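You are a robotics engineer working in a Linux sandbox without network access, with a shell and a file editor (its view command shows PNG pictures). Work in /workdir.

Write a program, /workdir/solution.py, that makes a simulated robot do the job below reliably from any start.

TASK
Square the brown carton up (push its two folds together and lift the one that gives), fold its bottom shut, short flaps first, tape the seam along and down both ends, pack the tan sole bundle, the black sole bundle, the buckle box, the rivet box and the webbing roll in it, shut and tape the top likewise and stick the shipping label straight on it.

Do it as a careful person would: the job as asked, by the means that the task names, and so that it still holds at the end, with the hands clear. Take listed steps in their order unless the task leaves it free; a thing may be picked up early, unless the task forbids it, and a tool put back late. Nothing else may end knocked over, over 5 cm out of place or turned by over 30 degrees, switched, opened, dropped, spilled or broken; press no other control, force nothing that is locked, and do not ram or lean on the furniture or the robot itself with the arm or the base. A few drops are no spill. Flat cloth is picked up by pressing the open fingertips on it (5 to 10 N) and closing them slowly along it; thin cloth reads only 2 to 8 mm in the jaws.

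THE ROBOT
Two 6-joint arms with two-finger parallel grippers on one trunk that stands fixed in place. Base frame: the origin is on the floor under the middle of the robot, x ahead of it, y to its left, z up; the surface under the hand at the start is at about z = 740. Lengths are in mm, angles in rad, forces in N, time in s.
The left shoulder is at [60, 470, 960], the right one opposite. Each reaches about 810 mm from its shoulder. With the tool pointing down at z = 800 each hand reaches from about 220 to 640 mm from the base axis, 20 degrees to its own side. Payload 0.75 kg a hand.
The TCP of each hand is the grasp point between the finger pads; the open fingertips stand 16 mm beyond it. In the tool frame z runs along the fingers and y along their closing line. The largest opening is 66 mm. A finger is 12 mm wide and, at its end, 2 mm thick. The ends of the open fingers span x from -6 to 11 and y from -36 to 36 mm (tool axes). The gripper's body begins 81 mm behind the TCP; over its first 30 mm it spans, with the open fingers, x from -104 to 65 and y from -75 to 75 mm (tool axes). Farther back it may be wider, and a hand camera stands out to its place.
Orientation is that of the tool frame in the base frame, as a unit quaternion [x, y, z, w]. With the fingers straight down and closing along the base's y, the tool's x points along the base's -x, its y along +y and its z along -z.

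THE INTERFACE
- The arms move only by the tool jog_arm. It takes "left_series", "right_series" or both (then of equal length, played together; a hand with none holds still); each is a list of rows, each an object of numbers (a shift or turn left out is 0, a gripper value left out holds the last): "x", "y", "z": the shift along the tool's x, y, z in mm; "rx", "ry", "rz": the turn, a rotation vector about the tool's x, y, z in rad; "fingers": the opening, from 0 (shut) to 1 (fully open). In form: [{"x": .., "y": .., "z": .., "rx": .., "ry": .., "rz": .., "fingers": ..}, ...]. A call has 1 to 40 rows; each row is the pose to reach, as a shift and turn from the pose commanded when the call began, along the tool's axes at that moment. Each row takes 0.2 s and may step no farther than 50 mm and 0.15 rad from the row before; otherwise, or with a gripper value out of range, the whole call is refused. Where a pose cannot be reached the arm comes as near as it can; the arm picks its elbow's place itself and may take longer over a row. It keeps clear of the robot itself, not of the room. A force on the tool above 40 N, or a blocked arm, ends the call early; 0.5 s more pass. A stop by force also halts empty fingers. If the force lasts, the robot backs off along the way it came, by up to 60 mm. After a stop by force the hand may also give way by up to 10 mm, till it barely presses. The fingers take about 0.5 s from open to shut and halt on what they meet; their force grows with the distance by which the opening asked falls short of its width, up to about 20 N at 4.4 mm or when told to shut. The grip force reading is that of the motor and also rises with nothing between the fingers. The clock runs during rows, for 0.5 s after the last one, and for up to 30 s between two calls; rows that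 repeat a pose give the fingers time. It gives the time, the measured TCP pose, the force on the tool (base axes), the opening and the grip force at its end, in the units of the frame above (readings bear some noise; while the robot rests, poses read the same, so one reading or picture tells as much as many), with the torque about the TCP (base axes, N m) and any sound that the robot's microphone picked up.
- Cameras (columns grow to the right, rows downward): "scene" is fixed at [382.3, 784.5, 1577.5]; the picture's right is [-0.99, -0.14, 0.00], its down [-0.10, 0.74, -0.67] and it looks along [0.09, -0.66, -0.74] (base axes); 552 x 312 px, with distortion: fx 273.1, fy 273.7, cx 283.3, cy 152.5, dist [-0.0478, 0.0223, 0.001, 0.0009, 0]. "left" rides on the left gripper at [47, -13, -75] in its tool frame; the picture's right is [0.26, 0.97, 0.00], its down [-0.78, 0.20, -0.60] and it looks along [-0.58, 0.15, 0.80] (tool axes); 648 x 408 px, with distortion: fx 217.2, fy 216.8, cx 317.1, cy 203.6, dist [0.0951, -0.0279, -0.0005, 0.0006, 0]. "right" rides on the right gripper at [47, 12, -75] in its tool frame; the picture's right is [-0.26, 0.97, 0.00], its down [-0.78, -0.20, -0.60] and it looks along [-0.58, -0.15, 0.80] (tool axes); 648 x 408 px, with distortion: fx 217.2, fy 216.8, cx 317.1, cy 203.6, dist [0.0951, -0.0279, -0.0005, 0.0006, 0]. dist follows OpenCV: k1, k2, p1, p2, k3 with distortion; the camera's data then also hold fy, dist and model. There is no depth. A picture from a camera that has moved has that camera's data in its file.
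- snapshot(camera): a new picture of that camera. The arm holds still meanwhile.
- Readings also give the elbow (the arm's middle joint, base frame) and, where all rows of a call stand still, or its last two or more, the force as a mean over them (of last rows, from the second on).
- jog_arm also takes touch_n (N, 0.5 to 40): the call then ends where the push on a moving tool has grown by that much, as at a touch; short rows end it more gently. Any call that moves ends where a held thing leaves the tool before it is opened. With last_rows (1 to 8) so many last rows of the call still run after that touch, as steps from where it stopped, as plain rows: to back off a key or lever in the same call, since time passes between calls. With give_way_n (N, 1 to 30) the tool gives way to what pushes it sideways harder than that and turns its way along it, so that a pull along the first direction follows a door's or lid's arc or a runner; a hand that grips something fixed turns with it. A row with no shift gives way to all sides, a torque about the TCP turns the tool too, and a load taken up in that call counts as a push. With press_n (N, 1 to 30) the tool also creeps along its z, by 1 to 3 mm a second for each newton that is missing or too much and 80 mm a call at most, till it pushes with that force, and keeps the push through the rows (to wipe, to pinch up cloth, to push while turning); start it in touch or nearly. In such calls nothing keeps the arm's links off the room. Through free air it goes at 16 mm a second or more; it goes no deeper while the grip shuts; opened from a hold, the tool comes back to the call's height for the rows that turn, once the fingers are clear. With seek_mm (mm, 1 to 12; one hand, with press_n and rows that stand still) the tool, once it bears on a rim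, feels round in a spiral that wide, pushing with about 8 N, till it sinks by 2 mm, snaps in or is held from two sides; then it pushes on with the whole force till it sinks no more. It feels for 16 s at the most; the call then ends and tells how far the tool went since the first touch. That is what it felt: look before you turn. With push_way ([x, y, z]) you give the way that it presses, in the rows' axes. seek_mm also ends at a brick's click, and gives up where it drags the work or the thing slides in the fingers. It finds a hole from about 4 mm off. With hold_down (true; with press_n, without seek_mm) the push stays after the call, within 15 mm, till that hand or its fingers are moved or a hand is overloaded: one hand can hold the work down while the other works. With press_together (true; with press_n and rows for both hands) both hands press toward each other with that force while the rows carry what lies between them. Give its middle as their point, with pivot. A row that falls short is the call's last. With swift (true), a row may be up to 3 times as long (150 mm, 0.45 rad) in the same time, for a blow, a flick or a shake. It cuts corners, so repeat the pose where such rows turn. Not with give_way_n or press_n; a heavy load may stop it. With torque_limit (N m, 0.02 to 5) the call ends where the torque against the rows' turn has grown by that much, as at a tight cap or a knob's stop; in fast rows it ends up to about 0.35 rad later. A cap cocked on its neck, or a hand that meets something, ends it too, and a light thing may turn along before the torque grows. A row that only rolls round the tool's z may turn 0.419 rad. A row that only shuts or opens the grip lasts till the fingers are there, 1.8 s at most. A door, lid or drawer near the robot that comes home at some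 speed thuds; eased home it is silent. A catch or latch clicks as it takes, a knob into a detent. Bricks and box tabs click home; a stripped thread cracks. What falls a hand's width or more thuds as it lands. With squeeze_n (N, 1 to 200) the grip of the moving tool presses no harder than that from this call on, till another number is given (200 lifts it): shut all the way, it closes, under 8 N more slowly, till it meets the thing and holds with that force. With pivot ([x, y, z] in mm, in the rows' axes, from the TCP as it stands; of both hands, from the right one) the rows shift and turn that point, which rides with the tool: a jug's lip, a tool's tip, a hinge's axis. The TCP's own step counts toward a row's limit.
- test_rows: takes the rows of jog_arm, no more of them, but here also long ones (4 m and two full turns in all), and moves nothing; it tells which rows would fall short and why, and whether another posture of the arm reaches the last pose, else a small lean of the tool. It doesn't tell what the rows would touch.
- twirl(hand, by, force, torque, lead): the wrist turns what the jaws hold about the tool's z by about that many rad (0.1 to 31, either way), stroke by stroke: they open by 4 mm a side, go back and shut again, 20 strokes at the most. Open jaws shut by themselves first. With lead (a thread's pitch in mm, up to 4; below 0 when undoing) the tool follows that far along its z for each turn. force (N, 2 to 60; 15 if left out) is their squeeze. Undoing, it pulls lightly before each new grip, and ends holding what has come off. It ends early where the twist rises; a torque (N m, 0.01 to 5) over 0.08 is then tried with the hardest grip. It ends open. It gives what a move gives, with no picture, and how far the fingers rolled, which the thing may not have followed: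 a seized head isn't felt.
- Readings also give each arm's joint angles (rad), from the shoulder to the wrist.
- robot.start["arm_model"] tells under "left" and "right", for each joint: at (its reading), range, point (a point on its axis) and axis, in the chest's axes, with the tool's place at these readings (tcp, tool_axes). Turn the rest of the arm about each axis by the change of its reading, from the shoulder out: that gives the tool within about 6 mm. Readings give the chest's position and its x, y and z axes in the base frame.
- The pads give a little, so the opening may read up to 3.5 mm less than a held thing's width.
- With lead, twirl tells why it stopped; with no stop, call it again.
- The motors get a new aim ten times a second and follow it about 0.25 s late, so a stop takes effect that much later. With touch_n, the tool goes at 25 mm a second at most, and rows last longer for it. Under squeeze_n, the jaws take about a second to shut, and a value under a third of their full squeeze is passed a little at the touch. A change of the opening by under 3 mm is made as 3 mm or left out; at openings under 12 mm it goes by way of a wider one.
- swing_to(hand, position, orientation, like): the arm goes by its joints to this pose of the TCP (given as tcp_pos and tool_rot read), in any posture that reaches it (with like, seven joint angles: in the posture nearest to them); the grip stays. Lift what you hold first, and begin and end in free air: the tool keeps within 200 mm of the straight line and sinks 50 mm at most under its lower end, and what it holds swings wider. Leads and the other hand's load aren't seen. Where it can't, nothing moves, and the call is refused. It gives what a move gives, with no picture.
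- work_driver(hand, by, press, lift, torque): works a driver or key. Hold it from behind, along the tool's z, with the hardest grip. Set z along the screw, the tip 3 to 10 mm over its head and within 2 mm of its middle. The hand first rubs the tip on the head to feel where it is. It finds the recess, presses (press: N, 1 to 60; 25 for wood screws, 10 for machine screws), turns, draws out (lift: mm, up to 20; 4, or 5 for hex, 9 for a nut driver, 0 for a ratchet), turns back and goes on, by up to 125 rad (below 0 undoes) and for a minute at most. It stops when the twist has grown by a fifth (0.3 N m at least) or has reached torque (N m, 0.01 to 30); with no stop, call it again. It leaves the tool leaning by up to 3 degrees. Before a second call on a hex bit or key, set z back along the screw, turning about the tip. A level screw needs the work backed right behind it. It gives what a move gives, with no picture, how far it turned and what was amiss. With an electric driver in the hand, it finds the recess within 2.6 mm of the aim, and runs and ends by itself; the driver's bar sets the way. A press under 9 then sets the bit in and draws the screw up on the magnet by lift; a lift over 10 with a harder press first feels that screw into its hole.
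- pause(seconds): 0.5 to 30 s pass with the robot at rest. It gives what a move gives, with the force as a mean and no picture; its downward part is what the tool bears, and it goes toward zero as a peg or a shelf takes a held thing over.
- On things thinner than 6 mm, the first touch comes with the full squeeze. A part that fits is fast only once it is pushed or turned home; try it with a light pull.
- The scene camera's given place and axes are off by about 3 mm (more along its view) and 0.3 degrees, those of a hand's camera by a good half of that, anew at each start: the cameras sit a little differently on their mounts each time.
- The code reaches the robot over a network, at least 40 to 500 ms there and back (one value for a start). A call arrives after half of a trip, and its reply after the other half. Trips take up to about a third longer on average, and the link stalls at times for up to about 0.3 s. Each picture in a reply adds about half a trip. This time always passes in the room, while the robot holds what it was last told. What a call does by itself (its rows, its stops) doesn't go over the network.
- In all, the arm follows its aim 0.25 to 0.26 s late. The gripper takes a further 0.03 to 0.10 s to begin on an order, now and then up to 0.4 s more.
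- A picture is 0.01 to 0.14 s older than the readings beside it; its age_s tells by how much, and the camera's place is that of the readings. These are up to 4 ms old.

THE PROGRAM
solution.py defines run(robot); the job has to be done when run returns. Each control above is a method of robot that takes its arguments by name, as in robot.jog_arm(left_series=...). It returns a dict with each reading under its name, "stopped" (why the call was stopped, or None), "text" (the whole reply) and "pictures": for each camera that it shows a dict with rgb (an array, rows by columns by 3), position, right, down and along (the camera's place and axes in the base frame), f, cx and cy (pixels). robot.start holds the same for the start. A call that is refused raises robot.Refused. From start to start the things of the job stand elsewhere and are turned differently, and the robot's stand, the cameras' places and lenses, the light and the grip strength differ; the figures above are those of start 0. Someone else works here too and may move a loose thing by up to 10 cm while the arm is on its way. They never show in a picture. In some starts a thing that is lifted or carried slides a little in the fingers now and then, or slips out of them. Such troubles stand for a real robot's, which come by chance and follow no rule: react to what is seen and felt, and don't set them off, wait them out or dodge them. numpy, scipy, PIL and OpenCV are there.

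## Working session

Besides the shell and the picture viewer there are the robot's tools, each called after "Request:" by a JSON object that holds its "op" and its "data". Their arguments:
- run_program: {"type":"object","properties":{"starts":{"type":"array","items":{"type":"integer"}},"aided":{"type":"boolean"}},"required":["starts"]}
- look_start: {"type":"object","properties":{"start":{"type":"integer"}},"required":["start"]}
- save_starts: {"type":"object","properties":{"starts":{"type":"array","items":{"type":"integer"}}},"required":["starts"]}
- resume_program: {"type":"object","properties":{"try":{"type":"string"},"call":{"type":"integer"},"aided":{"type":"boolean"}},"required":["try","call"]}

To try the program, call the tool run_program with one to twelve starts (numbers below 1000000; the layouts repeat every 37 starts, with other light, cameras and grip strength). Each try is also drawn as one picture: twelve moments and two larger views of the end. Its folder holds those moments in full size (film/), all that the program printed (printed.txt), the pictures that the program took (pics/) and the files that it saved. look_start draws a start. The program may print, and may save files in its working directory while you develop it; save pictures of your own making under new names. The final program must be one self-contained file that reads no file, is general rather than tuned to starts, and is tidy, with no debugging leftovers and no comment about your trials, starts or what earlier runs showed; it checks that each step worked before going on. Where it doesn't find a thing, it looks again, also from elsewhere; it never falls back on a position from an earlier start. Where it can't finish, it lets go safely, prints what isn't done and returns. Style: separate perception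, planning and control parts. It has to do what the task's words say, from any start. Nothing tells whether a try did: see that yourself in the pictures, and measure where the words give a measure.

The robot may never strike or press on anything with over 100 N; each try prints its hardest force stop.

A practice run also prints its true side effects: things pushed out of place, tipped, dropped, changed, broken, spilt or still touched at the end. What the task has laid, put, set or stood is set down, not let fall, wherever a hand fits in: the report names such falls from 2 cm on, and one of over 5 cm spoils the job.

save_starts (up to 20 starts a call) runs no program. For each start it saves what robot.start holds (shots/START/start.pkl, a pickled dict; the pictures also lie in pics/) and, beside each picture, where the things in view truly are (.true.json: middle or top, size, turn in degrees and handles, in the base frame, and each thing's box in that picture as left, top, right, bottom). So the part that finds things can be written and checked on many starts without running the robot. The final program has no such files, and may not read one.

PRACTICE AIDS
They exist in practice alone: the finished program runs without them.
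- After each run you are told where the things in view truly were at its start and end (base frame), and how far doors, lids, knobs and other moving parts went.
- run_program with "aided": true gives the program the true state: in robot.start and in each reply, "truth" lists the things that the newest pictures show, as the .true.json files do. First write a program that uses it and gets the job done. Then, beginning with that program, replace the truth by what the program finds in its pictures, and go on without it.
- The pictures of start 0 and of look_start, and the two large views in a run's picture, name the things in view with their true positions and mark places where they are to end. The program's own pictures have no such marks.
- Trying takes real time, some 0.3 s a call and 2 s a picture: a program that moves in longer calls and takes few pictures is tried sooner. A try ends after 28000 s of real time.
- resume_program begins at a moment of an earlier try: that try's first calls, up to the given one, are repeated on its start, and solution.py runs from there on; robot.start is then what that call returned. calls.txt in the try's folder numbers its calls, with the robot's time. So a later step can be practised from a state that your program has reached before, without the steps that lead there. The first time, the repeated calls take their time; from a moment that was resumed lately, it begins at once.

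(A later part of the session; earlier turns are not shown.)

```bash
cd /workdir; cat src/plan.py src/job.py src/dev.py; cat mock.py
```

```text
# ======================================================================
# Planning: clearances and hand poses
# ======================================================================

def skin(solid, spacing):
    """Points on the edges and diagonals of a convex solid."""
    pairs = [(a, b) for a in range(len(solid)) for b in range(a)]
    return np.concatenate([np.linspace(solid[a], solid[b], int(np.linalg.norm(solid[a] - solid[b]) / spacing) + 2)
                           for a, b in pairs])


def thinned(points, cell):
    return points[np.unique(np.round(points / cell), axis=0, return_index=True)[1]]


FINGER_SKIN = thinned(skin(finger_solids(np.eye(4), 0)[0], 4.0), 5.0)
BODY_SKIN = thinned(np.concatenate([skin(solid, 9.0) for solid in hand_solids(np.eye(4), 0)[2:]]), 10.0)


def hand_points(T, width, tips=0.0):
    """Points all over a hand, leaving out the last `tips` mm of the fingers."""
    finger = FINGER_SKIN[FINGER_SKIN[:, 2] <= TIP - tips] + vec(0, width / 2, 0)
    return place(T, np.concatenate([finger, finger * vec(1, -1, 1), BODY_SKIN]))


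def gap(points, boxes):
    """The least distance from some points to some boxes; below zero inside."""
    least = np.inf
    for box in boxes:
        edges = box[[4, 2, 1]] - box[0]
        size = np.linalg.norm(edges, axis=1)
        beyond = np.abs((points - box.mean(axis=0)) @ (edges / size[:, None]).T) - size / 2
        least = min(least, (np.linalg.norm(np.maximum(beyond, 0), axis=1) + np.minimum(beyond.max(axis=1), 0)).min())
    return least


def hand_boxes(T, width):
    """Boxes that enclose a hand."""
    return hand_solids(T, width)[2:] + [block(T, (-12, -width / 2 - 10, -15), (16, width / 2 + 10, TIP)),
                                        block(T, (-16, -width / 2 - 28, -80), (30, width / 2 + 28, -15))]


def ease(side, poses, obstacles, width, tips=0.0):
    """How comfortably an arm takes these poses: 1 with room to spare, below 0 not at all.

    `obstacles` is a list of boxes, or one such list for each pose."""
    least = 1.0
    for T in poses:
        found = inverse(side, T)
        if not found:
            return -np.inf
        stretch = np.linalg.norm(T[:3, 3] - HAND * T[:3, 2] - shoulder(side))
        least = min(least, (REACH - stretch) / 20, joint_margin(found[0]) / 0.25 - 0.2, found[0][4] / 0.25 - 0.3)
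    for k, T in enumerate(poses if least > 0 else []):
        boxes = obstacles[k] if obstacles and isinstance(obstacles[0], list) else obstacles
        least = min(least, gap(hand_points(T, width, tips), boxes) / 12)
    return least


def choose(side, plans, obstacles, width, tips=0.0, what='do that'):
    """Of some lists of poses, the first that is comfortable, or else the most comfortable one."""
    best, most = None, 0.0
    for plan in plans:
        comfort = ease(side, plan, obstacles, width, tips)
        if comfort > most:
            best, most = plan, comfort
        if most >= 1:
            break
    if best is None:
        raise Trouble(f'the {side} hand has no room to {what}')
    return best


def pointings(tilts=(0, 15, 30, 45, 60), step=45, rolls=(0, 90, 180, 270)):
    """Ways to point the fingers down, the more upright ones first, as poses with the fingertips at the origin."""
    return [rz(towards) @ ry(-tilt) @ rz(roll) @ tool((0, 0, 0), (0, 0, -1), (-1, 0, 0))
            for tilt in tilts for towards in range(0, 360 if tilt else 90, step) for roll in rolls]


def flap_grips(carton, name, alongs, tilts=(0, 20, 35, 50), depth=30):
    """Hand poses that pinch an upper flap, leaning along its crease; `alongs` are places on that crease."""
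    F = carton.crease(name) @ ry(carton.flaps[name])
    return [F @ tool((0, along, FLAP - depth), (0, sin(way * tilt), -cos(tilt)), (0, camera, 0))
            for tilt in tilts for along in alongs for way in (1, -1)[:2 if tilt else 1] for camera in (1, -1)]


def on_flap(angle, radius, along, off=4.0):
    """In a crease's frame, a point just off the outer face of its flap."""
    return place(ry(angle), (-off, along, radius))


def hook(side, point, tilt, swivel=0.0, lean=0.0, width=66.0):
    """In the carton's frame: the hand whose outer finger lays its pad's edge against the fold on that side."""
    s = SIDE[side]
    T = rx(-s * lean) @ rz(s * swivel) @ tool((0, 0, 0), (0, -s * sin(tilt), -cos(tilt)), (-1, 0, 0))
    return shift(*point) @ T @ shift(y=-s * width / 2)


def opening_stage(C, shear, heights, slide, back_off=-1.5):
    """Both hooks for a tube opened to `shear`, slid to the right by `slide` times its shrinking, and the diagonal."""
    y = -slide * WIDTH * (1 - cos(shear))
    swivel, lean = np.interp(shear, (10, 16), (0, -90)), np.interp(shear, (12, 40, 90), (0, 5, 50))
    left = hook('left', (-10, y + LENGTH / 2 + CARD * sin(shear) - 6 * sin(swivel) * cos(lean) + back_off,
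                         heights[0] + 4 * sin(lean)), 15, swivel, lean)
    right = hook('right', (-10, y - LENGTH / 2 - WIDTH * cos(shear) - back_off,
                           heights[1] + WIDTH * (sin(shear) - sin(2)) - np.interp(shear, (20, 70), (0, 10))),
                 np.interp(shear, (20, 70), (15, 25)))
    return C @ left, C @ right, C[:3, :3] @ unit((0, LENGTH + WIDTH * cos(shear), -WIDTH * sin(shear)))


def corner_grips(carton, name, end, tilts=(55, 45, 65)):
    """Poses, in the frame of an upright long flap, that pinch it by its corner at the left or right end."""
    way = -np.sign(place(inv(carton.crease(name)), carton.crease(end)[:3, 3])[1])
    return [tool((0, -way * (LENGTH / 2 - 34), 46), (0, way * sin(tilt), -cos(tilt)), (0, 0, camera))
            for tilt in tilts for camera in (1, -1)]


# The gun's frame: origin in the middle of its roller, x towards its nose, y towards the roll's side, z along the axles.
ROLLER = 12.0
GUN_GRIP = tool((-172, 33, -12), (sin(35), 0, -cos(35)), (1, 0, 0))


def gun_boxes(U):
    return [block(U, (-160, -10, -29), (-48, 113, 29)), block(U, (-48, -14, -29), (12, 28, 29)),
            block(U, (-296, 21, -17), (-160, 45, 17))]


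def gun_at(along, height, lean):
    """In the rim's frame: the gun with its roller there and its handle leaning forward."""
    return shift(along, 0, height) @ ry(lean) @ frame(np.column_stack([(0, 0, -1), (-1, 0, 0), (0, 1, 0)]), 0)


def touch_down(rig, sides, depth):
    """Lower the hands until they rest on something; returns the fingertip heights there."""
    start = {s: rig.arms[s].goal for s in sides}
    found, gone = {}, 0.0
    while len(found) < len(sides) and gone < depth:
        gone += 3.0
        rig.move(**{s: shift(z=-gone) @ start[s] for s in sides if s not in found}, speed=20)
        for s in sides:
            if s not in found and rig.arms[s].lag[2] > 3.0:
                found[s] = tip_of(rig.arms[s].pose)[2]
    return found


SURVEY = [(400, 110, 950, 20, -90, -30), (500, 110, 890, 20, -30, -30), (400, 110, 890, 0, -120, 90),
          (350, 230, 890, 40, 0, 0), (500, 350, 950, 40, -30, 120), (350, 350, 890, 40, -150, 30), (380, 400, 1060, 0, 0, 0)]


def leaning(side, x, y, z, tilt=0.0, towards=0.0, yaw=0.0):
    """A pose of the left hand, or its mirror image for the right one; at yaw 0 the camera is on the robot's side."""
    s = SIDE[side]
    return tool((x, s * y, z), (sin(tilt) * cos(towards), s * sin(tilt) * sin(towards), -cos(tilt)), (-cos(yaw), -s * sin(yaw), 0))


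def survey(rig):
    views = [rig.eyes.view(camera, picture) for camera, picture in rig.robot.start['pictures'].items()]
    for left, right in zip((6, 0, 1, 2, 3, 4, 5), (6, 3, 4, 5, 0, 1, 2)):
        rig.move(leaning('left', *SURVEY[left]), leaning('right', *SURVEY[right]), free=True, fingers=66)
        views += [rig.look(camera) for camera in ('left', 'right', 'scene')[:3 if left in (6, 2) else 2]]
    offsets, boards, edge, flat, tally = rig.eyes.calibrate(views)
    for side, arm in rig.arms.items():
        arm.correct(offsets[side])
    return boards, edge, flat, tally


def open_tube(rig, C, slide):
    """Push the two folds together and lift the right one until the tube is open."""
    left, right = rig.arms['left'], rig.arms['right']

    def span():
        return np.linalg.norm(place(left.pose, (0, 33, TIP)) - place(right.pose, (0, -33, TIP)))

    def follow(shears, forces, speed, rows=2):
        for shear, force in zip(shears, forces):
            L, R, way = opening_stage(C, shear, heights, slide)
            if rig.move(L, R, speed=speed, rows=rows, push={'left': -force * way * (1, 1, 0), 'right': force * way}):
                raise Trouble('the carton blocks the hands')

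    for heights in ((2, 8.5), (1.5, 10), (1, 7), (3, 8.5)):
        ready, near = (opening_stage(C, 2, heights, slide, back_off)[:2] for back_off in (13, 5))
        rig.move(*[[shift(z=h) @ T for h in (90, 16)] for T in ready], fingers=66, free=True)
        rig.rehearse({side: shift(z=3) @ T for side, T in zip(SIDE, ready)}, dict(zip(SIDE, near)))
        rig.move(*opening_stage(C, 2, heights, slide)[:2], speed=12)
        follow((2,), (8,), 10, rows=5)
        flat = span()
        if abs(flat - LENGTH - WIDTH) < 8:
            follow((4, 6, 10, 13, 16, 23, 30), (12, 16, 18, 18, 17, 16, 15), 40)
            print('span', flat, span(), ang())
            if flat - 25 < span() < flat - 3:
                break
            follow((16, 10, 2), (12, 10, 4), 40)
        rig.move(*[[T, shift(z=30) @ T] for T in near], speed=40, push={'left': (0, 0, 0), 'right': (0, 0, 0)})
    else:
        raise Trouble('neither fold gives')
    follow((45, 60, 72, 82), (15, 14, 12, 10), 60)
    print('max', ang())
    return heights


import pickle, os, sys, copy
np.set_printoptions(precision=1, suppress=True, linewidth=200)
RESUME = None
class Spy:
    """dev proxy: counts calls, logs replies and state"""
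    def __init__(s, robot):
        s.r = robot; s.Refused = robot.Refused; s.start = robot.start; s.n = 0; s.truth = {}; s.log = []; s.rig = None; s.now={}
        s.see(robot.start, 'start', {})
    def see(s, r, name, kw):
        s.now = {t['name']: t for t in r.get('truth', [])}
        s.truth.update(s.now)
        pics = r.get('pictures', {})
        for c, p in pics.items():
            if not MOCK: cv2.imwrite(f'p{s.n:03d}_{c}.png', np.ascontiguousarray(p['rgb'][:, :, ::-1]))
        e = {k: v for k, v in r.items() if k != 'pictures'}
        e['cams'] = {c: {k: v for k, v in p.items() if k != 'rgb'} for c, p in pics.items()}
        s.log.append(dict(n=s.n, name=name, reply=e, eyes=copy.deepcopy({k: v for k, v in s.rig.eyes.__dict__.items() if k != 'arms'}) if s.rig else None, arms=copy.deepcopy({h: a.__dict__ for h, a in s.rig.arms.items()}) if s.rig else None))
        extra = [l for l in r.get('text', '').split('\n') if not l.startswith(('t:', 'left_', 'right_', 'chest', 'left joints', 'right joints', 'taken'))]
        extra=[l for l in extra if l and not (l.startswith('stops so far') and not r['stopped'])]
        if extra and name != 'start': print(f'   !!{s.n}', ' / '.join(extra)[:230])
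    def __getattr__(s, name):
        def call(**kw):
            r = getattr(s.r, name)(**kw); s.n += 1; s.see(r, name, kw); return r
        return call
def show(*sides, tag=''):
    out = f'{spy.n:3d} {tag}'
    for h in sides:
        a = g.arms[h]
        out += f' {h[0]} tip{tip_of(a.pose).round().astype(int)} lag{a.lag.round().astype(int)} F{a.force.round().astype(int)} w{a.width:.0f}'
    print(out)
def box(tag=''):
    T = spy.now
    print(f'{spy.n:3d} {tag} box:', ' '.join(f"{''.join(w[0] for w in n.split()[2:])}={t['now']:.0f}" for n, t in sorted(T.items()) if 'now' in t),
          (T['brown carton inside']['top'], T['brown carton inside']['yaw']) if 'brown carton inside' in T else '')
def ang(T=None):
    for n, t in (spy.now if T is None else T).items():
        if n.endswith(('left wall', 'right wall')): return t['now']
        if n.endswith('back wall'): return 180 - t['now']
    return -1
def mark(name, **extra):
    state = dict(n=spy.n, rig={k: v for k, v in g.__dict__.items() if k != 'robot'}, truth=spy.truth, now=spy.now, extra=extra)
    state['rig'] = dict(state['rig'], arms={h: a.__dict__ for h, a in g.arms.items()}, reply=None, eyes={k: v for k, v in g.eyes.__dict__.items() if k != 'arms'})
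    pickle.dump(state, open(f'mark_{name}.pkl', 'wb')); print(f'== mark {name} at call {spy.n}')
MOCK = False
def run(robot):
    global g, spy, L, R, S
    spy = Spy(robot); g = Rig(spy); spy.rig = g; S = {}
    if RESUME:
        state = pickle.load(open(f'/workdir/runs/{RESUME[0]}/mark_{RESUME[1]}.pkl', 'rb'))
        for h, d in state['rig'].pop('arms').items(): g.arms[h].__dict__.update(d)
        g.eyes.__dict__.update(state['rig'].pop('eyes'))
        state['rig'].pop('reply'); g.__dict__.update(state['rig'])
        spy.n = state['n']; spy.truth = dict(state['truth'], **({} if MOCK else spy.truth)); S = state['extra']
        if MOCK: spy.now = state.get('now', spy.truth)
        if MOCK: robot.adopt(g)
    L, R = g.arms['left'], g.arms['right']
    try: main()
    except Trouble as e:
        import traceback; print('TROUBLE', e, [f.lineno for f in traceback.extract_tb(sys.exc_info()[2]) if f.name == 'main'], traceback.extract_tb(sys.exc_info()[2])[1].line)
    finally: pickle.dump(spy.log, open('log.pkl', 'wb'))

def tcarton(T=None):
    """true carton frame from truth entries"""
    T = spy.now if T is None else T
    a = ang(T)
    if a < 0: a = spy.__dict__.get('shear', 2.0)
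    spy.shear = a
    fl = {(n.split()[3], n.split()[2]): t['now'] for n, t in T.items() if n.endswith('flap')}
    pl = carton_plates(a, fl); A, B, U, V = [], [], [], []
    ys = dict(front=(0, 1, 0), left=(0, -cos(a), sin(a)), back=(0, -1, 0), right=(0, cos(a), -sin(a)))
    for n, t in T.items():
        w = n.split()
        if n == 'brown carton': A.append(pl['front'].mean(0)); B.append(t['centre'])
        elif n.endswith('wall') and w[0] == 'brown': A.append(pl[w[2]].mean(0)); B.append(t['centre']); U.append((-1, 0, 0)); V.append(t['axis'])
        elif n.endswith('flap'): A.append(pl[w[3], w[2]].mean(0)); B.append(t['centre']); U.append(vec(*ys[w[2]]) * (1 if w[3] == 'bottom' else -1)); V.append(t['axis'])
    if len(A) < 2: return None
    A, B = np.array(A), np.array(B, float)
    M = (B - B.mean(0)).T @ (A - A.mean(0)) + 3000 * np.array(V).T @ np.array(U)
    u, _, vt = np.linalg.svd(M); Rm = u @ np.diag([1, 1, np.linalg.det(u @ vt)]) @ vt
    return frame(Rm, B.mean(0) - Rm @ A.mean(0))

def tbox(legs=True):
    """standing carton from truth"""
    C = tcarton(); a = spy.shear; m = place(C, tube_middle(a)); up = 'bottom' if C[2, 0] < 0 else 'top'
    fl = {n.split()[2]: t['now'] for n, t in spy.truth.items() if n.endswith(up + ' flap')}
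    yaw = np.degrees(np.arctan2(C[1, 1], C[0, 1]))
    if up == 'top': fl = dict(fl, front=fl['back'], back=fl['front']); a = 180 - a
    if abs(wrap(yaw - 70)) > 90: yaw = wrap(yaw + 180); fl = dict(front=fl['back'], back=fl['front'], left=fl['right'], right=fl['left'])
    return Carton(m[0], m[1], yaw, a, up == 'bottom', fl)
def pb(tag=''):
    b = tbox(); C = tcarton(); legs = [round(t['now']) for n, t in sorted(spy.now.items()) if n.endswith(('front top flap', 'back top flap'))]
    print(f'{spy.n:3d} {tag} box {b.x:.0f},{b.y:.0f},{place(C, tube_middle(spy.shear))[2]:.0f} h{b.yaw:.0f} sh{b.shear:.0f} tilt{np.degrees(np.arccos(min(1, abs(C[2, 0])))):.0f}', ' '.join(f'{k[0]}{v:.0f}' for k, v in b.flaps.items()), 'legs', legs)
def gun():
    t = spy.truth['red tape gun']; return level(*t['centre'][:2], t['yaw'], 778) @ shift(141, -50, 0)
def pg(b,tag=''):
    """believed and true roller place in the rim frame"""
    U=L.pose@inv(GUN_GRIP); t=spy.now.get('red tape gun'); B=inv(b.rim)@U
    s=f'{spy.n:3d} {tag} roller {B[:3,3].round()} lean {np.degrees(np.arctan2(-B[0,0],-B[2,0])):.0f} lag{(U[:3,3]-(L.goal@inv(GUN_GRIP))[:3,3]).round()} F{(inv(b.rim)[:3,:3]@L.force).round()} w{L.width:.1f}'
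    if t: s+=f" err c{(inv(b.rim)[:3,:3]@(t['centre']-place(U,(-141,50,0)))).round()} h{(inv(b.rim)[:3,:3]@(t['handles'][0]-place(U,(-234,32,0)))).round()}"
    print(s)
    for n,t in spy.now.items():
        if n not in spy.known: spy.known.add(n); print('NEW',t)
def peek(side,b,at,frm,dist=120,obst=()):
    d=unit(vec(*at)-vec(*frm)); return choose(side,([b@tool(vec(*at)-d*dist,d,(0,0,1))@rz(k)] for k in (0,180,90,-90)),list(obst),66)[0]
import sys,pickle,os,numpy as np
sys.path.insert(0,'/workdir')
ns={}
exec(compile(open('/workdir/solution.py').read(),'/workdir/solution.py','exec'),ns); ns['MOCK']=True
from scipy.spatial.transform import Rotation
class M:
    class Refused(Exception): pass
    def __init__(s,start):
        s.start=pickle.load(open(f'/workdir/shots/{start}/start.pkl','rb'))
        import truthutil
        s.start['truth']=list(truthutil.things(start).values()); s.w={'left':66,'right':66}
    def adopt(s,g): s.start['truth']=list(ns['spy'].now.values())
    def rep(s):
        r=dict(s.start); r['pictures']={}; r['text']='t:'
        for h,a in ns['g'].arms.items():
            r[h+'_joint angles']=list(np.insert(a.q_goal,2,0)); r[h+'_grip_width']=s.w[h]
        return r
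    def jog_arm(s,**k):
        for h in s.w:
            prev=np.eye(4)
            for r in k.get(h+'_series',[]):
                T=ns['nudge'](np.array([r[a] for a in ('x','y','z','rx','ry','rz')])); d=ns['as_six'](ns['inv'](prev)@T); prev=T
                if np.linalg.norm(d[:3])>50 or np.linalg.norm(d[3:])>.15: print('ROW TOO LONG',d)
                if 'fingers' in r: s.w[h]=r['fingers']*66
        return s.rep()
    def swing_to(s,hand,position,orientation,like=None):
        r=s.rep(); a=ns['g'].arms[hand]; q=np.delete(like,2); r[hand+'_joint angles']=list(np.insert(q+a.sag(q)-ns['FRICTION_BAND']*a.way,2,0)); return r
    def pause(s,seconds): return s.rep()
    def snapshot(s,camera): return dict(s.start,text='')
m=M(int(sys.argv[1]) if len(sys.argv)>1 else 0)
os.chdir('/tmp'); ns['run'](m)
```

```bash
cd /workdir; for r in 033 034 037 038 041 042; do echo "#### $r"; awk '/^RESUME *= *\(/{p=1} p' runs/${r}_start1/solution.py; done
```

```text
#### 033
RESUME=('032_start1','held')
def main():
    C=S['C']@shift(y=-0.95*160*(1-cos(82))+9)
    def notch(a,dz=0,dy=0): return C@hook('right',(-10,-110-160*cos(a)+dy,3.5+160*sin(a)+dz),20)
    def at(a,v,h,left=None,**k):
        g.move(left=left,right=notch(a),speed=50,rows=3,push={'right':(0,h,-v),'left':(0,0,0)},**k); show('right',tag=f'{a} ang {ang()} C {tcarton()[:3,3].round()}')
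    L0=L.goal
    g.move(right=notch(88),rows=3,push={'right':(0,7,-20)}); show('left','right',tag=f'{ang()}')
    at(96,20,6,shift(y=30,z=5)@L0); at(106,16,4,shift(y=80,z=30)@L0); at(118,12,3,shift(y=130,z=90)@L0); at(134,11,2); spy.pause(seconds=5); print(ang())
    at(115,8,1); at(95,6,1); at(75,4,1); at(60,2,0); at(48,0,0)
    g.move(right=[notch(48,15,-10),notch(48,90,-10)],free=True); g.look('scene'); box(); mark('open')
#### 034
RESUME=('033_start1','open')
def main():
    C=tcarton(); C=level(*C[:2,3],heading(C)); a=ang(); mid=tube_middle(a)
    u=vec(cos(25),sin(25),0)
    G=tool((-130.5+42,mid[1],5.25+160*sin(a)),u,(sin(25),-cos(25),0))
    g.move(leaning('left',350,300,1000),shift(z=60)@R.goal,free=True)
    pre=C@G@shift(z=-60)
    g.move(right=[shift(z=130)@pre,pre],fingers=40,free=True); g.settle('right'); show('right'); g.look('right')
    g.move(right=C@G,speed=60,free=True); g.settle('right'); print(g.grip('right',0,rows=5)); show('right'); box()
    M=shift(*mid); A=C@M; B=standing(430,10,40,a)@M; H=inv(M)@G
    up=shift(z=190+740-A[2,3])@A
    way=[up@H]+[frame((rz(-50*k)@A@ry(97*k))[:3,:3],up[:3,3]*(1-k)+k*(B[:3,3]+(0,0,45)))@H for k in (.25,.5,.75,1)]
    for T in way:
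        g.move(right=T,speed=120,free=True); T=tcarton(); print(spy.n,'axis',T[:3,0].round(2),place(T,mid).round(),ang(),R.width)
    box(); g.look('scene')
    g.move(right=shift(z=-40)@R.goal,speed=50); T=tcarton(); print('axis',T[:3,0].round(2),place(T,mid).round()); box()
    g.move(right=B@H,speed=30); T=tcarton(); print('axis',T[:3,0].round(2),place(T,mid).round()); box(); show('right')
    g.grip('right',30); g.move(right=R.goal@shift(z=-70),free=True); g.look('scene'); T=tcarton(); print('axis',T[:3,0].round(2),place(T,mid).round(),T[:3,1]); box(); mark('stood')
#### 037
RESUME=('034_start1','stood')
def main():
    C=tcarton() if not MOCK else standing(397,-2,40,80.6); a=ang()
    G=crease(a,'bottom','front')@tool((0,0,45),(0,-sin(20),-cos(20)),(0,-1,0))
    print((C@G)[:3,2],(C@G)[:3,0])
    g.move(left=C@G@shift(z=-60),right=leaning('right',330,300,1060),fingers={'left':40,'right':66},free=True); g.settle('left'); show('left')
    g.move(left=C@G,speed=80,free=True); g.settle('left'); print(g.grip('left',0)); show('left')
    B=standing(410,0,90,a); up=shift(z=15)
    g.move(left=[up@C@G,up@B@G],speed=100,free=True); box(); g.move(left=B@G,speed=40); g.grip('left',30)
    g.move(left=[L.goal@shift(z=-55),leaning('left',400,200,1050)],free=True); g.look('scene'); box(); mark('y')
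    C=tcarton() if not MOCK else B
    H={s:C@crease(a,'bottom',s) for s in SIDE}
    def at(x,z,t=10): return {s:H[s]@tool((x,0,z),(sin(t),0,-cos(t)),(-1,0,0)) for s in SIDE}
    def arc(a,r=55): return at(r*sin(a)-10*cos(a),r*cos(a)+3*sin(a))
    g.move(**at(-35,95),fingers=30,free=True); g.move(**at(-35,55),free=True); g.settle('left','right'); g.look('scene'); box()
    for k in (0,20,45,70,90):
        g.move(**arc(k),speed=80); show('left','right'); box()
    g.look('scene')
    g.move(**at(40,95),speed=80); box('rel90')
    spy.pause(seconds=10); box('10s')
    g.look('right'); g.look('scene'); mark('short')
#### 038
RESUME=('037_start1','y')
def fold(s,o):
    C=tcarton(); a=ang(); k=SIDE[s]
    F=C@crease(a,'bottom','front'); y=-k*np.sign(F[1,1])
    G=F@tool((0,60*y,50),(0,-y*sin(35),-cos(35)),(0,y,0))
    H=C@crease(a,'bottom',s); H90=C@shift(*(tube_middle(a)-tube_middle(90))*(0,0,0))@crease(90,'bottom',s); n=-np.sign(H[0,1])
    def at(H,x,b,z,t=15): return H@tool((x,n*(80-b),z),(sin(t),0,-cos(t)),(0,-n,0))
    def arc(th,b,r=55): return at(H90,r*sin(th)-4*cos(th),b,r*cos(th)+2*sin(th))
    g.travel(**{o:G@shift(z=-60),s:at(H,-30,22,100)},fingers={o:40,s:0}); g.settle(o,s)
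    g.move(**{o:G,s:at(H,-30,22,55)},speed=80,free=True); g.settle(o,s); print(g.grip(o,0)); box(); g.look('scene')
    for th,b in ((5,22),(15,22),(25,22),(45,28),(70,40),(90,50)):
        g.go(s,arc(th,b),speed=60); show(s,tag=str(th)); box()
    for th in (100,110,120):
        g.go(s,arc(60,50),speed=60); box('rel')
        g.go(s,[arc(85,50),arc(th,55)],speed=60); show(s,tag=str(th)); box()
    g.go(s,arc(60,50),speed=60); box('rel'); spy.pause(seconds=10); box('10s'); g.look('scene')
    g.grip(o,30)
    g.move(**{o:G@shift(z=-60),s:at(H,30,50,110)},free=True); box()
def main():
    fold('right','left'); mark('r')
#### 041
RESUME=('039_start1','r2')
def hold(C,a,o):
    F=C@crease(a,'bottom','front'); y=SIDE[o]*np.sign(F[1,1])
    return F,tool((0,60*y,50),(0,-y*sin(35),-cos(35)),(0,y,0))
def main():
    g.grip('left',30); g.move(left=L.goal@shift(z=-60),right=shift(z=60)@R.goal,free=True); g.look('scene')
    s,o='left','right'
    C=tcarton(); a=ang(); F,G=hold(C,a,o)
    H=C@crease(a,'bottom',s); n=-np.sign(H[0,1])
    def at(x,z,b=70,t=15): return H@tool((x,n*(80-b),z),(sin(t),0,-cos(t)),(0,-n,0))
    def arc(th,b,r=55): return at(r*sin(th)-4*cos(th),r*cos(th)+2*sin(th),b)
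    g.travel(**{o:F@G@shift(z=-60),s:at(-30,100,22)},fingers={o:40,s:0}); g.settle(o,s)
    g.move(**{o:F@G,s:at(-30,55,22)},speed=80,free=True); g.settle(o,s); print(g.grip(o,0)); g.look('scene'); box()
    g.go(s,[arc(th,b) for th,b in ((5,22),(15,22),(25,22),(45,28),(70,40),(90,55))]+[at(38,-30)],speed=60); box('in'); spy.pause(seconds=3)
    g.go(s,[arc(90,70),at(40,60),at(0,130)],speed=80); box('rel'); mark('both')
    for th in (10,20,30,40):
        g.go(o,F@ry(th)@G,speed=60,push={o:(0,0,-4)}); show(o,tag=str(th)); box()
    g.look('scene'); g.look('left')
#### 042
RESUME=('041_start1','both')
def main():
    g.look('scene'); C=tcarton(); a=ang()
    F=C@crease(a,'bottom','front'); G=inv(F)@R.pose
    B=standing(410,65,90,90)
    g.move(right=[shift(z=8)@R.goal,shift(z=8)@B@inv(C)@R.pose,B@inv(C)@R.pose],speed=80); g.look('scene'); box()
    C=B if MOCK else tcarton(); a=ang(); F=C@crease(a,"bottom","front"); m=place(C,tube_middle(a)); print(m)
    def at(z): return tool((m[0]+10,m[1],918+z),(sin(5),0,-cos(5)),(1,0,0))
    g.travel(left=at(60),fingers=56); g.move(left=at(35),free=True); g.settle('left')
    for z in (15,5,-5,-12,-18):
        g.move(left=at(z),speed=40); show('left',tag=str(z)); box()
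    g.look('left')
    for th in (10,25,45):
        g.move(right=F@ry(th)@G,speed=60); show('right',tag=str(th)); box()
    g.look('scene')
    g.move(left=[at(40),shift(y=40)@at(85)],fingers=40,speed=60); box('out')
    g.move(right=F@ry(60)@G,speed=60); box('60'); g.move(right=F@ry(40)@G,speed=60); g.grip('right',20); box('rel')
    g.move(right=R.goal@shift(z=-50),free=True); g.look('scene'); box(); mark('lock')
```

```bash
cd /workdir; for r in 045 046 047 048 054; do echo "#### $r"; awk '/^RESUME *= *\(/{p=1} p' runs/${r}_start1/solution.py; done; cat runs/054_start1/printed.txt | cut -c1-200; ls runs/054_start1 runs/054_start1/film
```

```text
#### 045
RESUME=('042_start1','lock')
def main():
    g.look('scene'); b=tbox(); pb()
    names={'right':'front','left':'back'}; P={}
    for s,n in names.items():
        F=b.crease(n); a=b.flaps[n]
        P[s]=choose(s,([F@ry(a)@G@shift(z=-60),F@ry(a)@G,F@ry(45)@G,F@ry(75)@G] for G in corner_grips(b,n,s)),b.solids([n,'left','right']),3,30)
        print(s,[np.degrees(posture(s,T)).round() for T in P[s]])
    G={s:inv(b.crease(n)@ry(b.flaps[n]))@P[s][1] for s,n in names.items()}
    g.travel(**{s:shift(z=60)@P[s][0] for s in P},fingers=30); g.move(**{s:P[s][0] for s in P},free=True); g.settle('left','right')
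    g.move(**{s:P[s][1] for s in P},speed=80,free=True); g.settle('left','right'); g.look('scene'); pb()
    g.play({s:[P[s][1]]*4 for s in P},0); show('left','right'); pb()
    for f,k in ((45,15),(60,40),(75,60),(82,82)):
        g.move(right=b.crease('front')@ry(f)@G['right'],left=b.crease('back')@ry(k)@G['left'],speed=30); show('left','right'); pb()
    spy.pause(seconds=3); g.look('scene'); pb(); mark('rolled',b=b.__dict__,G=G)
    g.move(right=b.crease('front')@ry(50)@G['right'],left=b.crease('back')@ry(50)@G['left'],speed=60); pb()
    g.play({s:[g.arms[s].goal]*3 for s in P},16); g.move(**{s:g.arms[s].goal@shift(z=-60) for s in P},free=True); g.look('scene'); pb(); mark('long')
#### 046
RESUME=('045_start1','rolled')
def main():
    g.look('scene'); b=tbox(); pb(); G=S['G']; names={'right':'front','left':'back'}
    b=Carton(419,58,100)
    def both(b,a,h=0): return {s:shift(z=h)@b.crease(n)@ry(a)@G[s] for s,n in names.items()}
    g.move(**both(b,62,0),speed=40); g.move(**both(b,62,10),speed=40)
    for k in (.33,.66,1): c=Carton(419-29*k,58-78*k,100-60*k); g.move(**both(c,62,10),speed=100)
    g.move(**both(c,62,0),speed=40); g.move(**both(c,48,0),speed=40); g.look('scene'); pb()
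    g.play({s:[g.arms[s].goal]*3 for s in names},16); g.move(**{s:[g.arms[s].goal@shift(z=-50),shift(z=60)@g.arms[s].goal@shift(z=-50)] for s in names},free=True); g.look('scene'); pb()
    b=c.changed(dict(front=39,back=39)) if MOCK else tbox()
    P={}
    for s,n,al in (('left','front',35),('right','back',-35)):
        F=b.crease(n); y=place(inv(F),place(b.rim,(al,0,0)))[1]; a=b.flaps[n]
        pts=[place(F,p) for p in (on_flap(a,55,y)+(0,0,45),on_flap(a,55,y),on_flap(60,55,y),on_flap(76,55,y),on_flap(92,55,y))]
        other=hand_boxes(P['left'][-1],0) if P else []
        P[s]=choose(s,([shift(*p)@rz(b.yaw)@T for p in pts] for T in pointings((30,45))),b.changed(dict(front=90,back=90,left=90,right=90)).solids()+other,0,30)
        print(s,inv(b.rim)[:3,:3]@P[s][0][:3,2],inv(b.rim)[:3,:3]@P[s][0][:3,0])
    g.travel(**{s:shift(z=40)@P[s][0] for s in P},fingers=0); g.move(**{s:P[s][0] for s in P},free=True)
    g.move(**{s:P[s][1:3] for s in P},speed=50); pb()
    g.move(**{s:P[s][3:] for s in P},speed=50,push={s:(0,0,-7) for s in P}); show('left','right'); pb(); spy.pause(seconds=3); g.look('scene'); pb()
    g.move(**{s:P[s][2::-1] for s in P},speed=80,push={s:(0,0,0) for s in P}); pb()
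    U=gun()
    g.travel(left=U@tool((-150,33,130),(0,0,-1),(-1,0,0)),right=leaning('right',330,300,1050),fingers=66); g.look('scene'); pb(); mark('shut'); g.look('left')
    for p,d in (((-170,33,70),(0,0,-1)),((-40,-20,70),(0,.3,-1)),((-30,60,70),(0.3,-.3,-1))):
        g.travel(left=U@tool(p,d,(-1,0,0))); g.look('left')
#### 047
RESUME=('046_start1','shut')
def main():
    g.look('left'); U=gun(); T=U@GUN_GRIP; b=Carton(385,-16,46,flaps=dict(front=51,back=51,left=88,right=88))
    print(np.degrees(posture('left',T)).round())
    g.travel(left=shift(z=110)@T,fingers=46); g.move(left=shift(z=50)@T,free=True); g.settle('left'); g.look('left')
    g.move(left=T,speed=60,free=True); g.settle('left'); show('left'); print(g.grip('left',0,rows=5)); g.look('left'); show('left')
    q=L.q_goal-L.q; print('dq',q*1000)
    g.move(left=shift(z=40)@T,speed=40); g.look('left'); show('left'); print('dq',(L.q_goal-L.q)*1000,spy.truth['red tape gun'],g.reply.get('left_wrist_torque'))
    g.move(left=shift(z=250)@T); g.look('left'); show('left'); print('dq',(L.q_goal-L.q)*1000,spy.truth['red tape gun']); mark('lifted')
    E=shift(-40,200,100)@b.rim@gun_at(-140,0,0)@GUN_GRIP; print(np.degrees(posture('left',E)).round())
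    q0,q1=L.q_goal+L.offset,posture('left',E)
    for k in np.linspace(0,1,7): print((forward('left',q0+(q1-q0)*k)@inv(GUN_GRIP))[:3,3],end='')
    g.travel(left=E); g.look('left'); g.look('scene'); show('left'); print(spy.truth['red tape gun']); mark('gun')
#### 048
RESUME=('047_start1','gun')
def main():
    spy.known=set(spy.truth); g.look('scene'); b=tbox(); pb(); pg(b)
    L.weight,L.weight_at,L.push_at=4.0,place(inv(GUN_GRIP),(-130,45,0)),inv(GUN_GRIP)[:3,3]; L.bias*=0
    def hold(h): return b.rim@shift(70,0,h)@rz(42)@tool((0,0,0),(sin(42),0,-cos(42)),(1,0,0))
    g.travel(right=hold(110),fingers=66); g.move(right=hold(70),free=True); g.settle('right'); g.look('right')
    g.move(right=hold(30),speed=40); g.look('scene'); pb(); g.move(right=hold(5),speed=40,push={'right':(0,0,-14)}); g.look('scene'); pb(); show('right'); g.look('right')
    b=b if MOCK else tbox()
    def at(a,h,l=3): return b.rim@gun_at(a,h,l)@GUN_GRIP
    def f(x,z): return {'left':b.rim[:3,:3]@(x,0,z)}
    g.move(left=[shift(*b.rim[:3,1]*130)@at(-150,80),shift(*b.rim[:3,1]*130)@at(-150,-55),at(-150,-55)],free=True); g.move(left=at(-138,-55),speed=40,free=True); g.settle('left'); g.look('scene'); g.look('left'); pg(b); mark('wall')
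    g.move(left=at(-125,-55),speed=20); g.move(left=at(-125,-55),rows=3,push=f(4,0)); g.look('scene'); g.look('left'); pg(b); pb()
    g.move(left=at(-125,-5),speed=40); g.look('scene'); g.look('left'); pg(b); pb()
    g.move(left=at(-121,9),speed=30,push=f(3,-2)); g.move(left=at(-112,14),speed=30,push=f(2,-5)); g.look('scene'); pg(b)
    g.move(left=at(-80,14),speed=40,push=f(2,-8)); g.look('scene'); g.look('left'); pg(b); pb(); mark('edge')
#### 054
RESUME=('048_start1','wall')
def main():
    spy.known=set(spy.truth); g.look('scene'); b=tbox()
    def at(a,h,l=8): return b.rim@gun_at(a,h,l)@GUN_GRIP
    def f(x,z): return {'left':b.rim[:3,:3]@(x,0,z)}
    def rel(T,*d): return shift(*b.rim[:3,:3]@d)@T
    g.move(left=at(-125.5,-42,0),speed=20); g.move(left=at(-125.5,-42,0),rows=4,push=f(9,0)); pg(b,'wall')
    g.move(left=at(-125.5,-20,0),speed=30,push=f(9,2)); pg(b); g.move(left=at(-125.5,2,0),speed=30,push=f(6,2)); pg(b); pb()
    g.move(left=[at(-121,12,2),at(-112,17,4)],speed=25,push=f(3,0)); pg(b,'edge')
    g.move(left=at(-98,15,5),speed=25,push=f(4,-7)); pg(b); g.move(left=at(-75,14.5,5),speed=30,push=f(4,-10)); g.move(left=L.goal,push=f(0,-10),rows=2); g.look('scene'); pg(b); pb(); mark('top')
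    H=b.rim@tool((-20,-62,3),(sin(25),sin(35),-cos(42)),(1,0,0)); H=choose('right',([H@rz(k)] for k in (0,180,90,-90)),b.solids()+[x for a in (-75,-20,40) for x in gun_boxes(at(a,14)@inv(GUN_GRIP))],0,20)[0]
    R0=R.goal; g.move(right=rel(R0,0,0,8),push={'right':(0,0,0)},speed=40); g.move(right=rel(R0,10,-120,25)); pb()
    g.travel(right=peek('right',b.rim,(-115,0,-15),(-230,-200,60),130)); g.look('right')
    g.travel(right=rel(H,0,-30,50),fingers=0); g.move(right=rel(H,0,0,12),free=True); g.move(right=H,speed=30); g.move(right=H,rows=3,push={'right':(0,0,-14)}); show('right'); pb()
    for a,l in ((0,10),(95,30)): g.move(left=at(a,14.5,l),speed=50,push=f(4,-8)); pg(b)
    g.look('scene'); pb(); mark('far')
    g.move(left=at(112,14.5,55),speed=30,push=f(3,-5)); pg(b)
    g.move(left=at(122,8,57),speed=25,push=f(0,-4)); g.move(left=at(125.5,-3,57),speed=25,push=f(-5,-3)); pg(b)
    g.move(left=at(125.5,-45,57),speed=30,push=f(-7,-3)); g.look('scene'); pg(b); pb(); mark('down')
    for l in (48,40,32,24,16):
        g.move(left=at(125.5+max(0,44-l)*.4,-48,l),speed=30,push=f(-3,-3)); pg(b,str(l))
        if 'snap' in g.reply['text']: break
    g.move(left=rel(L.goal,25,0,0),speed=40,push=f(0,0)); g.look('scene'); pb(); mark('cut')
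   !!242 heard: rip
242 wall roller [-113.   -3.  -37.] lean -1 lag[10.  7.  5.] F[-3.  2. -5.] w22.6 err c[-3. -0.  3.] h[ 3. -1.  1.]
   !!243 heard: rip
243  roller [-110.   -3.  -14.] lean -2 lag[13.  9.  6.] F[-4.  1. -6.] w22.6 err c[-4. -0.  2.] h[ 5. -2.  1.]
244  roller [-106.   -7.   10.] lean -2 lag[18.  9.  8.] F[-1.  3. -5.] w22.6 err c[-3.  0.  2.] h[ 3. -1.  1.]
244  box 386,-18,871 h46 sh88 tilt0 f90 l90 b90 r90 legs [0]
   !!245 heard: rip
245 edge roller [-94.  -4.  16.] lean 2 lag[15. 10. -1.] F[-6. -7. -1.] w21.8 err c[-1.  0.  0.] h[-1. -1.  1.]
   !!246 heard: rip
246  roller [-78.  -1.  15.] lean 4 lag[15. 13. -0.] F[-4. -6.  2.] w21.8 err c[-1.  0.  0.] h[-2. -1.  1.]
   !!247 heard: rip
249  roller [-60.   1.  15.] lean 4 lag[10. 11.  0.] F[-0. -2.  3.] w21.8 err c[-1.  0.  0.] h[-3. -1.  1.]
249  box 386,-18,871 h46 sh88 tilt0 f90 l90 b90 r90 legs [0]
== mark top at call 249
251  box 386,-18,871 h46 sh88 tilt0 f90 l90 b90 r90 legs [0]
257  r tip[417 -74 924] lag[0 1 0] F[ 1  1 16] w0
257  box 386,-18,871 h46 sh88 tilt0 f90 l90 b90 r90 legs [1]
   !!258 heard: rip, rip
258  roller [20.  0. 15.] lean 8 lag[14. 15.  0.] F[-2. -6.  3.] w21.8 err c[ 0. -0. -1.] h[-2. -0.  1.]
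   !!259 heard: rip, rip
259  roller [124.   5.   4.] lean 27 lag[ 17.  24. -11.] F[-1.  3. -3.] w21.8 err c[-1.  0.  1.] h[-2. -0.  1.]
260  box 386,-18,871 h46 sh88 tilt0 f90 l90 b90 r90 legs [1]
== mark far at call 260
261  roller [130.   5.   3.] lean 52 lag[  9.  17. -12.] F[-3.  5. -5.] w21.8 err c[-1.  0.  1.] h[-1. -0.  2.]
   !!263 heard: rip
263  roller [125.   4.  -2.] lean 56 lag[-3.  2.  1.] F[ 3. -1. -2.] w21.8 err c[-2.  1.  0.] h[-3. -1.  4.]
265  roller [122.   4. -43.] lean 57 lag[-5.  0.  2.] F[ 5. -1. -2.] w22.0 err c[-1. -0. -0.] h[-3. -1.  3.]
265  box 386,-18,871 h46 sh88 tilt0 f90 l90 b90 r90 legs [1]
== mark down at call 265
266 48 roller [121.   4. -53.] lean 47 lag[-6. -1. -5.] F[ 5. -6. -5.] w22.0 err c[-1. -0. -1.] h[-4. -1.  3.]
   !!267 heard: snap
267 40 roller [122.   4. -52.] lean 40 lag[-6. -0. -4.] F[ 4. -7. -6.] w22.0 err c[-1.  0. -1.] h[-4. -1.  3.]
269  box 386,-18,871 h46 sh88 tilt0 f90 l90 b90 r90 legs [1]
== mark cut at call 269
runs/054_start1:
calls.txt
film
film.png
log.pkl
mark_cut.pkl
mark_down.pkl
mark_far.pkl
mark_top.pkl
p000_left.png
p240_scene.png
p249_scene.png
p253_right.png
p260_scene.png
p265_scene.png
p269_scene.png
pics
printed.txt
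solution.py

runs/054_start1/film:
00_448s.png
01_449s.png
02_449s.png
03_461s.png
04_461s.png
05_482s.png
06_482s.png
07_492s.png
08_492s.png
09_497s.png
10_497s.png
11_497s.png
```

View /workdir/runs/054_start1/film.png

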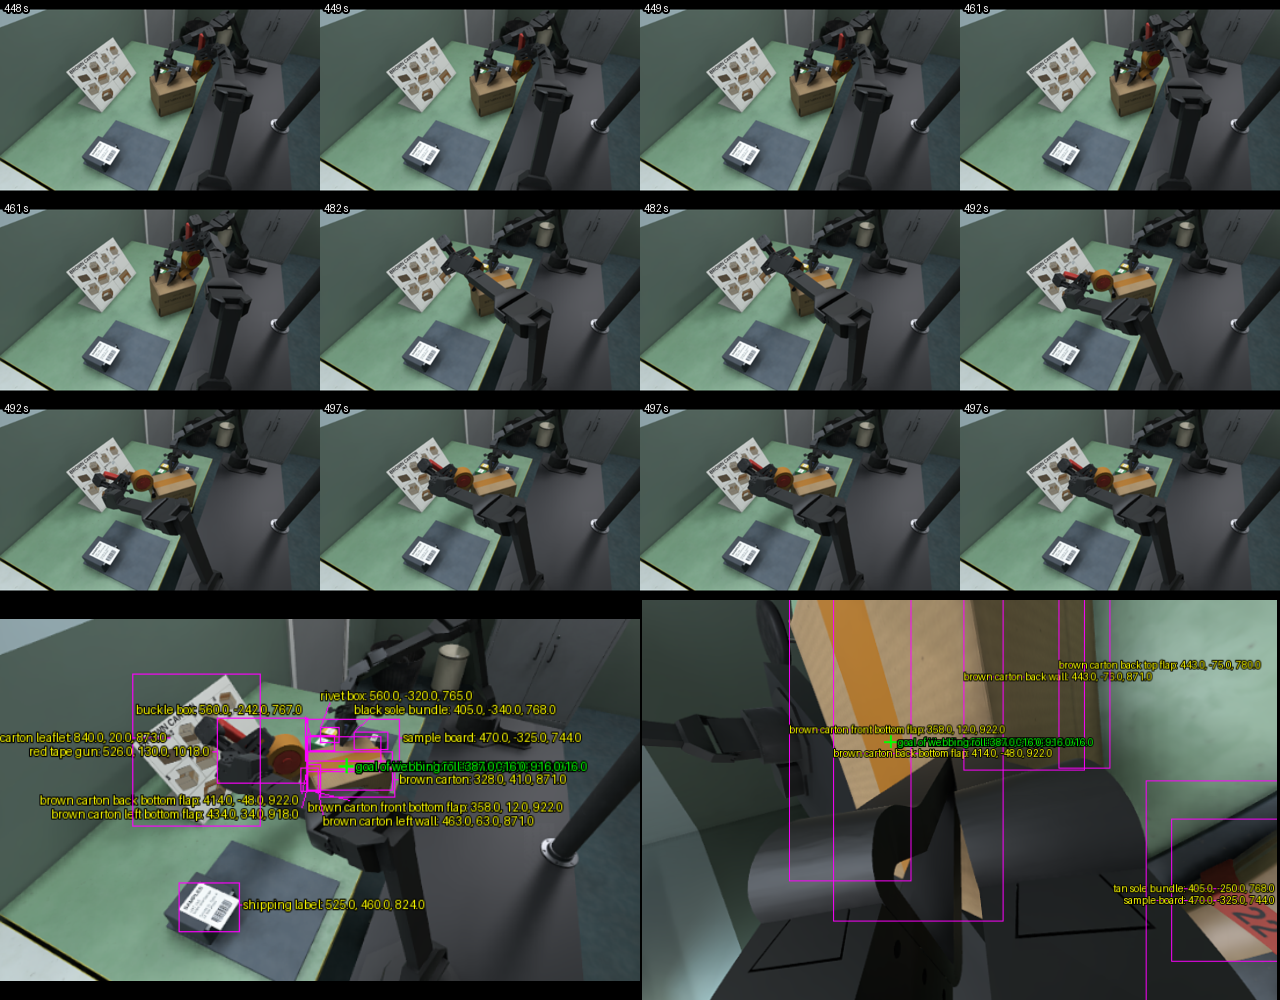

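View /workdir/start0/pics/000_scene.png

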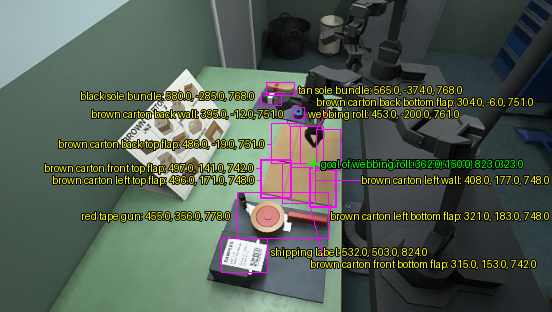

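```bash
cd /workdir; ls -ld --time-style=full-iso runs/* | awk '{print $7, $9}' | cut -c1-8,19- | tr '\n' ' '; echo; tail -3 runs/054_start1/calls.txt; awk 'NR%20==0' runs/054_start1/calls.txt | cut -c1-80; cat lay.py | head -40; cat truthutil.py; cat vlib.py
```

```text
23:02:13 runs/002_start1 23:06:36 runs/004_start0 23:09:23 runs/005_start0 23:11:04 runs/006_start0 23:14:17 runs/007_start1 23:17:32 runs/008_start1 23:17:30 runs/008_start2 23:21:15 runs/009_start1 23:22:34 runs/010_start1 23:26:18 runs/011_start1 23:28:31 runs/012_start1 23:43:09 runs/013_start1 23:45:00 runs/014_start1 23:46:26 runs/015_start1 23:50:58 runs/016_start1 23:50:54 runs/016_start2 23:48:36 runs/016_start3 23:58:13 runs/017_start1 00:00:53 runs/018_start1 00:03:12 runs/019_start1 00:04:09 runs/020_start1 00:05:23 runs/021_start1 00:07:20 runs/022_start1 00:09:51 runs/023_start1 00:12:08 runs/024_start1 00:14:34 runs/025_start1 00:17:08 runs/026_start1 00:20:24 runs/027_start1 00:23:44 runs/028_start1 00:26:55 runs/029_start1 00:30:35 runs/030_start1 00:48:15 runs/031_start1 00:50:08 runs/032_start1 00:52:19 runs/033_start1 00:54:16 runs/034_start1 01:09:49 runs/035_start1 01:11:02 runs/036_start1 01:14:10 runs/037_start1 01:19:09 runs/038_start1 01:22:43 runs/039_start1 01:32:58 runs/040_start1 01:35:52 runs/041_start1 01:39:49 runs/042_start1 01:41:58 runs/043_start1 01:47:08 runs/044_start1 01:51:14 runs/045_start1 01:55:47 runs/046_start1 01:58:38 runs/047_start1 02:03:07 runs/048_start1 02:06:22 runs/049_start1 02:19:19 runs/050_start1 02:22:16 runs/051_start1 02:25:03 runs/052_start1 02:28:29 runs/053_start1 02:32:57 runs/054_start1 
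267 495.0 s jog_arm
268 496.5 s jog_arm
269 496.7 s snapshot
20 28.9 s snapshot
40 68.4 s jog_arm
60 108.0 s snapshot
80 134.7 s jog_arm
100 166.0 s jog_arm
120 201.0 s jog_arm
140 289.1 s jog_arm
160 316.4 s jog_arm
180 351.8 s jog_arm
200 390.3 s jog_arm
220 427.8 s snapshot
240 448.9 s snapshot
260 482.3 s snapshot
from vlib import *
import truthutil
for s in range(37):
    T=truthutil.things(s); d=pickle.load(open(f'shots/{s}/start.pkl','rb'))
    def c(n): return np.array(T[n]['centre'][:2]) if n in T else None
    yaw=T['brown carton inside']['yaw']+90; top=np.array(T['brown carton inside']['top'])
    mid=place(shift(*top)@rz(yaw),(45,-80,0))[:2]
    f=lambda n:(f"{c(n)[0]:.0f},{c(n)[1]:.0f},{T[n]['yaw']:.0f}" if n in T else '-')
    print(s,f'C {mid[0]:.0f},{mid[1]:.0f},{yaw:.0f}','tan',f('tan sole bundle'),'roll',f('webbing roll'),'gun',f('red tape gun'),'lab',f('shipping label'),'cam',(d['pictures']['scene']['position']/10).round().astype(int))
import json,glob,pickle
def things(s):
    T={}
    for c in ('scene','left','right'):
        for t in json.load(open(f'shots/{s}/pics/000_{c}.true.json'))['things']:
            T.setdefault(t['name'],t)
    return T
import pickle,numpy as np,cv2,sys,glob
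for f in ('kin','percept'): exec(compile(open(f'/workdir/src/{f}.py').read(),f'/workdir/src/{f}.py','exec'))
np.set_printoptions(precision=1,suppress=True,linewidth=200)
def load(run):
    """pictures of a run with the readings before them"""
    log=pickle.load(open(f'/workdir/runs/{run}/log.pkl','rb')); out=[]; last=None; truth={}
    for e in log:
        r=e['reply']; truth=dict(truth,**{t['name']:t for t in r.get('truth',[])})
        if 'left_joint angles' in r: last=r
        for c,p in r['cams'].items():
            p=dict(p,rgb=cv2.imread(f'/workdir/runs/{run}/p{e["n"]:03d}_{c}.png')[:,:,::-1])
            out.append(dict(n=e['n'],cam=c,pic=p,reading=last,truth=truth,arms=e['arms'],eyes=e.get('eyes'),q={h:np.delete(last[h+'_joint angles'],2) for h in SIDE},w={h:last[h+'_grip_width'] for h in SIDE}))
    return out
def mkview(s):
    v=View(s['pic'])
    for h in SIDE:
        T=forward(h,s['q'][h])
        if h==s['cam']: v.hide(finger_solids(T,s['w'][h]))
        else: v.hide(hand_solids(T,s['w'][h])+limb_solids(h,s['q'][h]))
    return v
def draw(v,parts,scale=1,wire=False):
    im=np.clip(v.rgb,0,255).astype(np.uint8)[:,:,::-1].copy(); im[v.hidden>0]=im[v.hidden>0]//2+np.uint8([40,0,0])
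    im=cv2.resize(im,None,fx=scale,fy=scale,interpolation=cv2.INTER_CUBIC)
    for c,solids in parts:
        if wire:
            pairs=np.array([(8*k+a,8*k+b) for k in range(len(solids)) for a,b in CUBE_EDGES]); share=np.tile(np.linspace(0,1,25),len(pairs)); pairs=np.repeat(pairs,25,0)
        else: pairs,share,normal=v.outline(solids)
        if not len(pairs): continue
        px,ok=v.project(along_edges(np.concatenate(solids),pairs,share))
        for u in px[ok]: cv2.circle(im,tuple(np.round((u+.5)*scale-.5).astype(int).tolist()),0 if wire else 1,(255,0,255),-1)
    return im
def tile(ims,cols,path):
    H=max(i.shape[0] for i in ims);W=max(i.shape[1] for i in ims); M=np.zeros(((len(ims)+cols-1)//cols*H,cols*W,3),np.uint8)
    for k,i in enumerate(ims): M[k//cols*H:k//cols*H+i.shape[0],k%cols*W:k%cols*W+i.shape[1]]=i
    cv2.imwrite(path,M)
exec(compile(open('/workdir/src/control.py').read(),'/workdir/src/control.py','exec'))
def eyes_of(s,raw=False):
    arms={h:Arm(h,s['reading']) for h in SIDE}; e=Eyes(arms)
    if s['arms'] and not raw:
        for h in SIDE: arms[h].__dict__.update(s['arms'][h]); arms[h].read(s['reading'])
        e.__dict__.update(s['eyes'])
    return e
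def view_of(s,raw=False): return eyes_of(s,raw).view(s['cam'],s['pic'])
def grey(a): return cv2.cvtColor(np.clip(128+127*a,0,255).astype(np.uint8),cv2.COLOR_GRAY2BGR)
def ortho(v,z,x0,x1,y0,y1,px=3,step=20):
    """top view at height z: up=+x, left=+y, with grid labels"""
    X,Y=np.meshgrid(np.arange(x1,x0,-1/px),np.arange(y1,y0,-1/px),indexing='ij')
    im=np.clip(v.from_above(v.rgb,z,np.dstack([X,Y]))[0],0,255).astype(np.uint8)[:,:,::-1].copy()
    for x in range(int(np.ceil(x0/step)*step),int(x1),step):
        r=int((x1-x)*px); cv2.putText(im,str(x),(0,r+4),0,.35,(0,255,255),1)
        for y in range(int(np.ceil(y0/step)*step),int(y1),step): cv2.circle(im,(int((y1-y)*px),r),1,(0,255,255),-1)
    for y in range(int(np.ceil(y0/step)*step),int(y1),step): cv2.putText(im,str(y),(int((y1-y)*px)-10,10),0,.35,(0,255,255),1)
    return im
```

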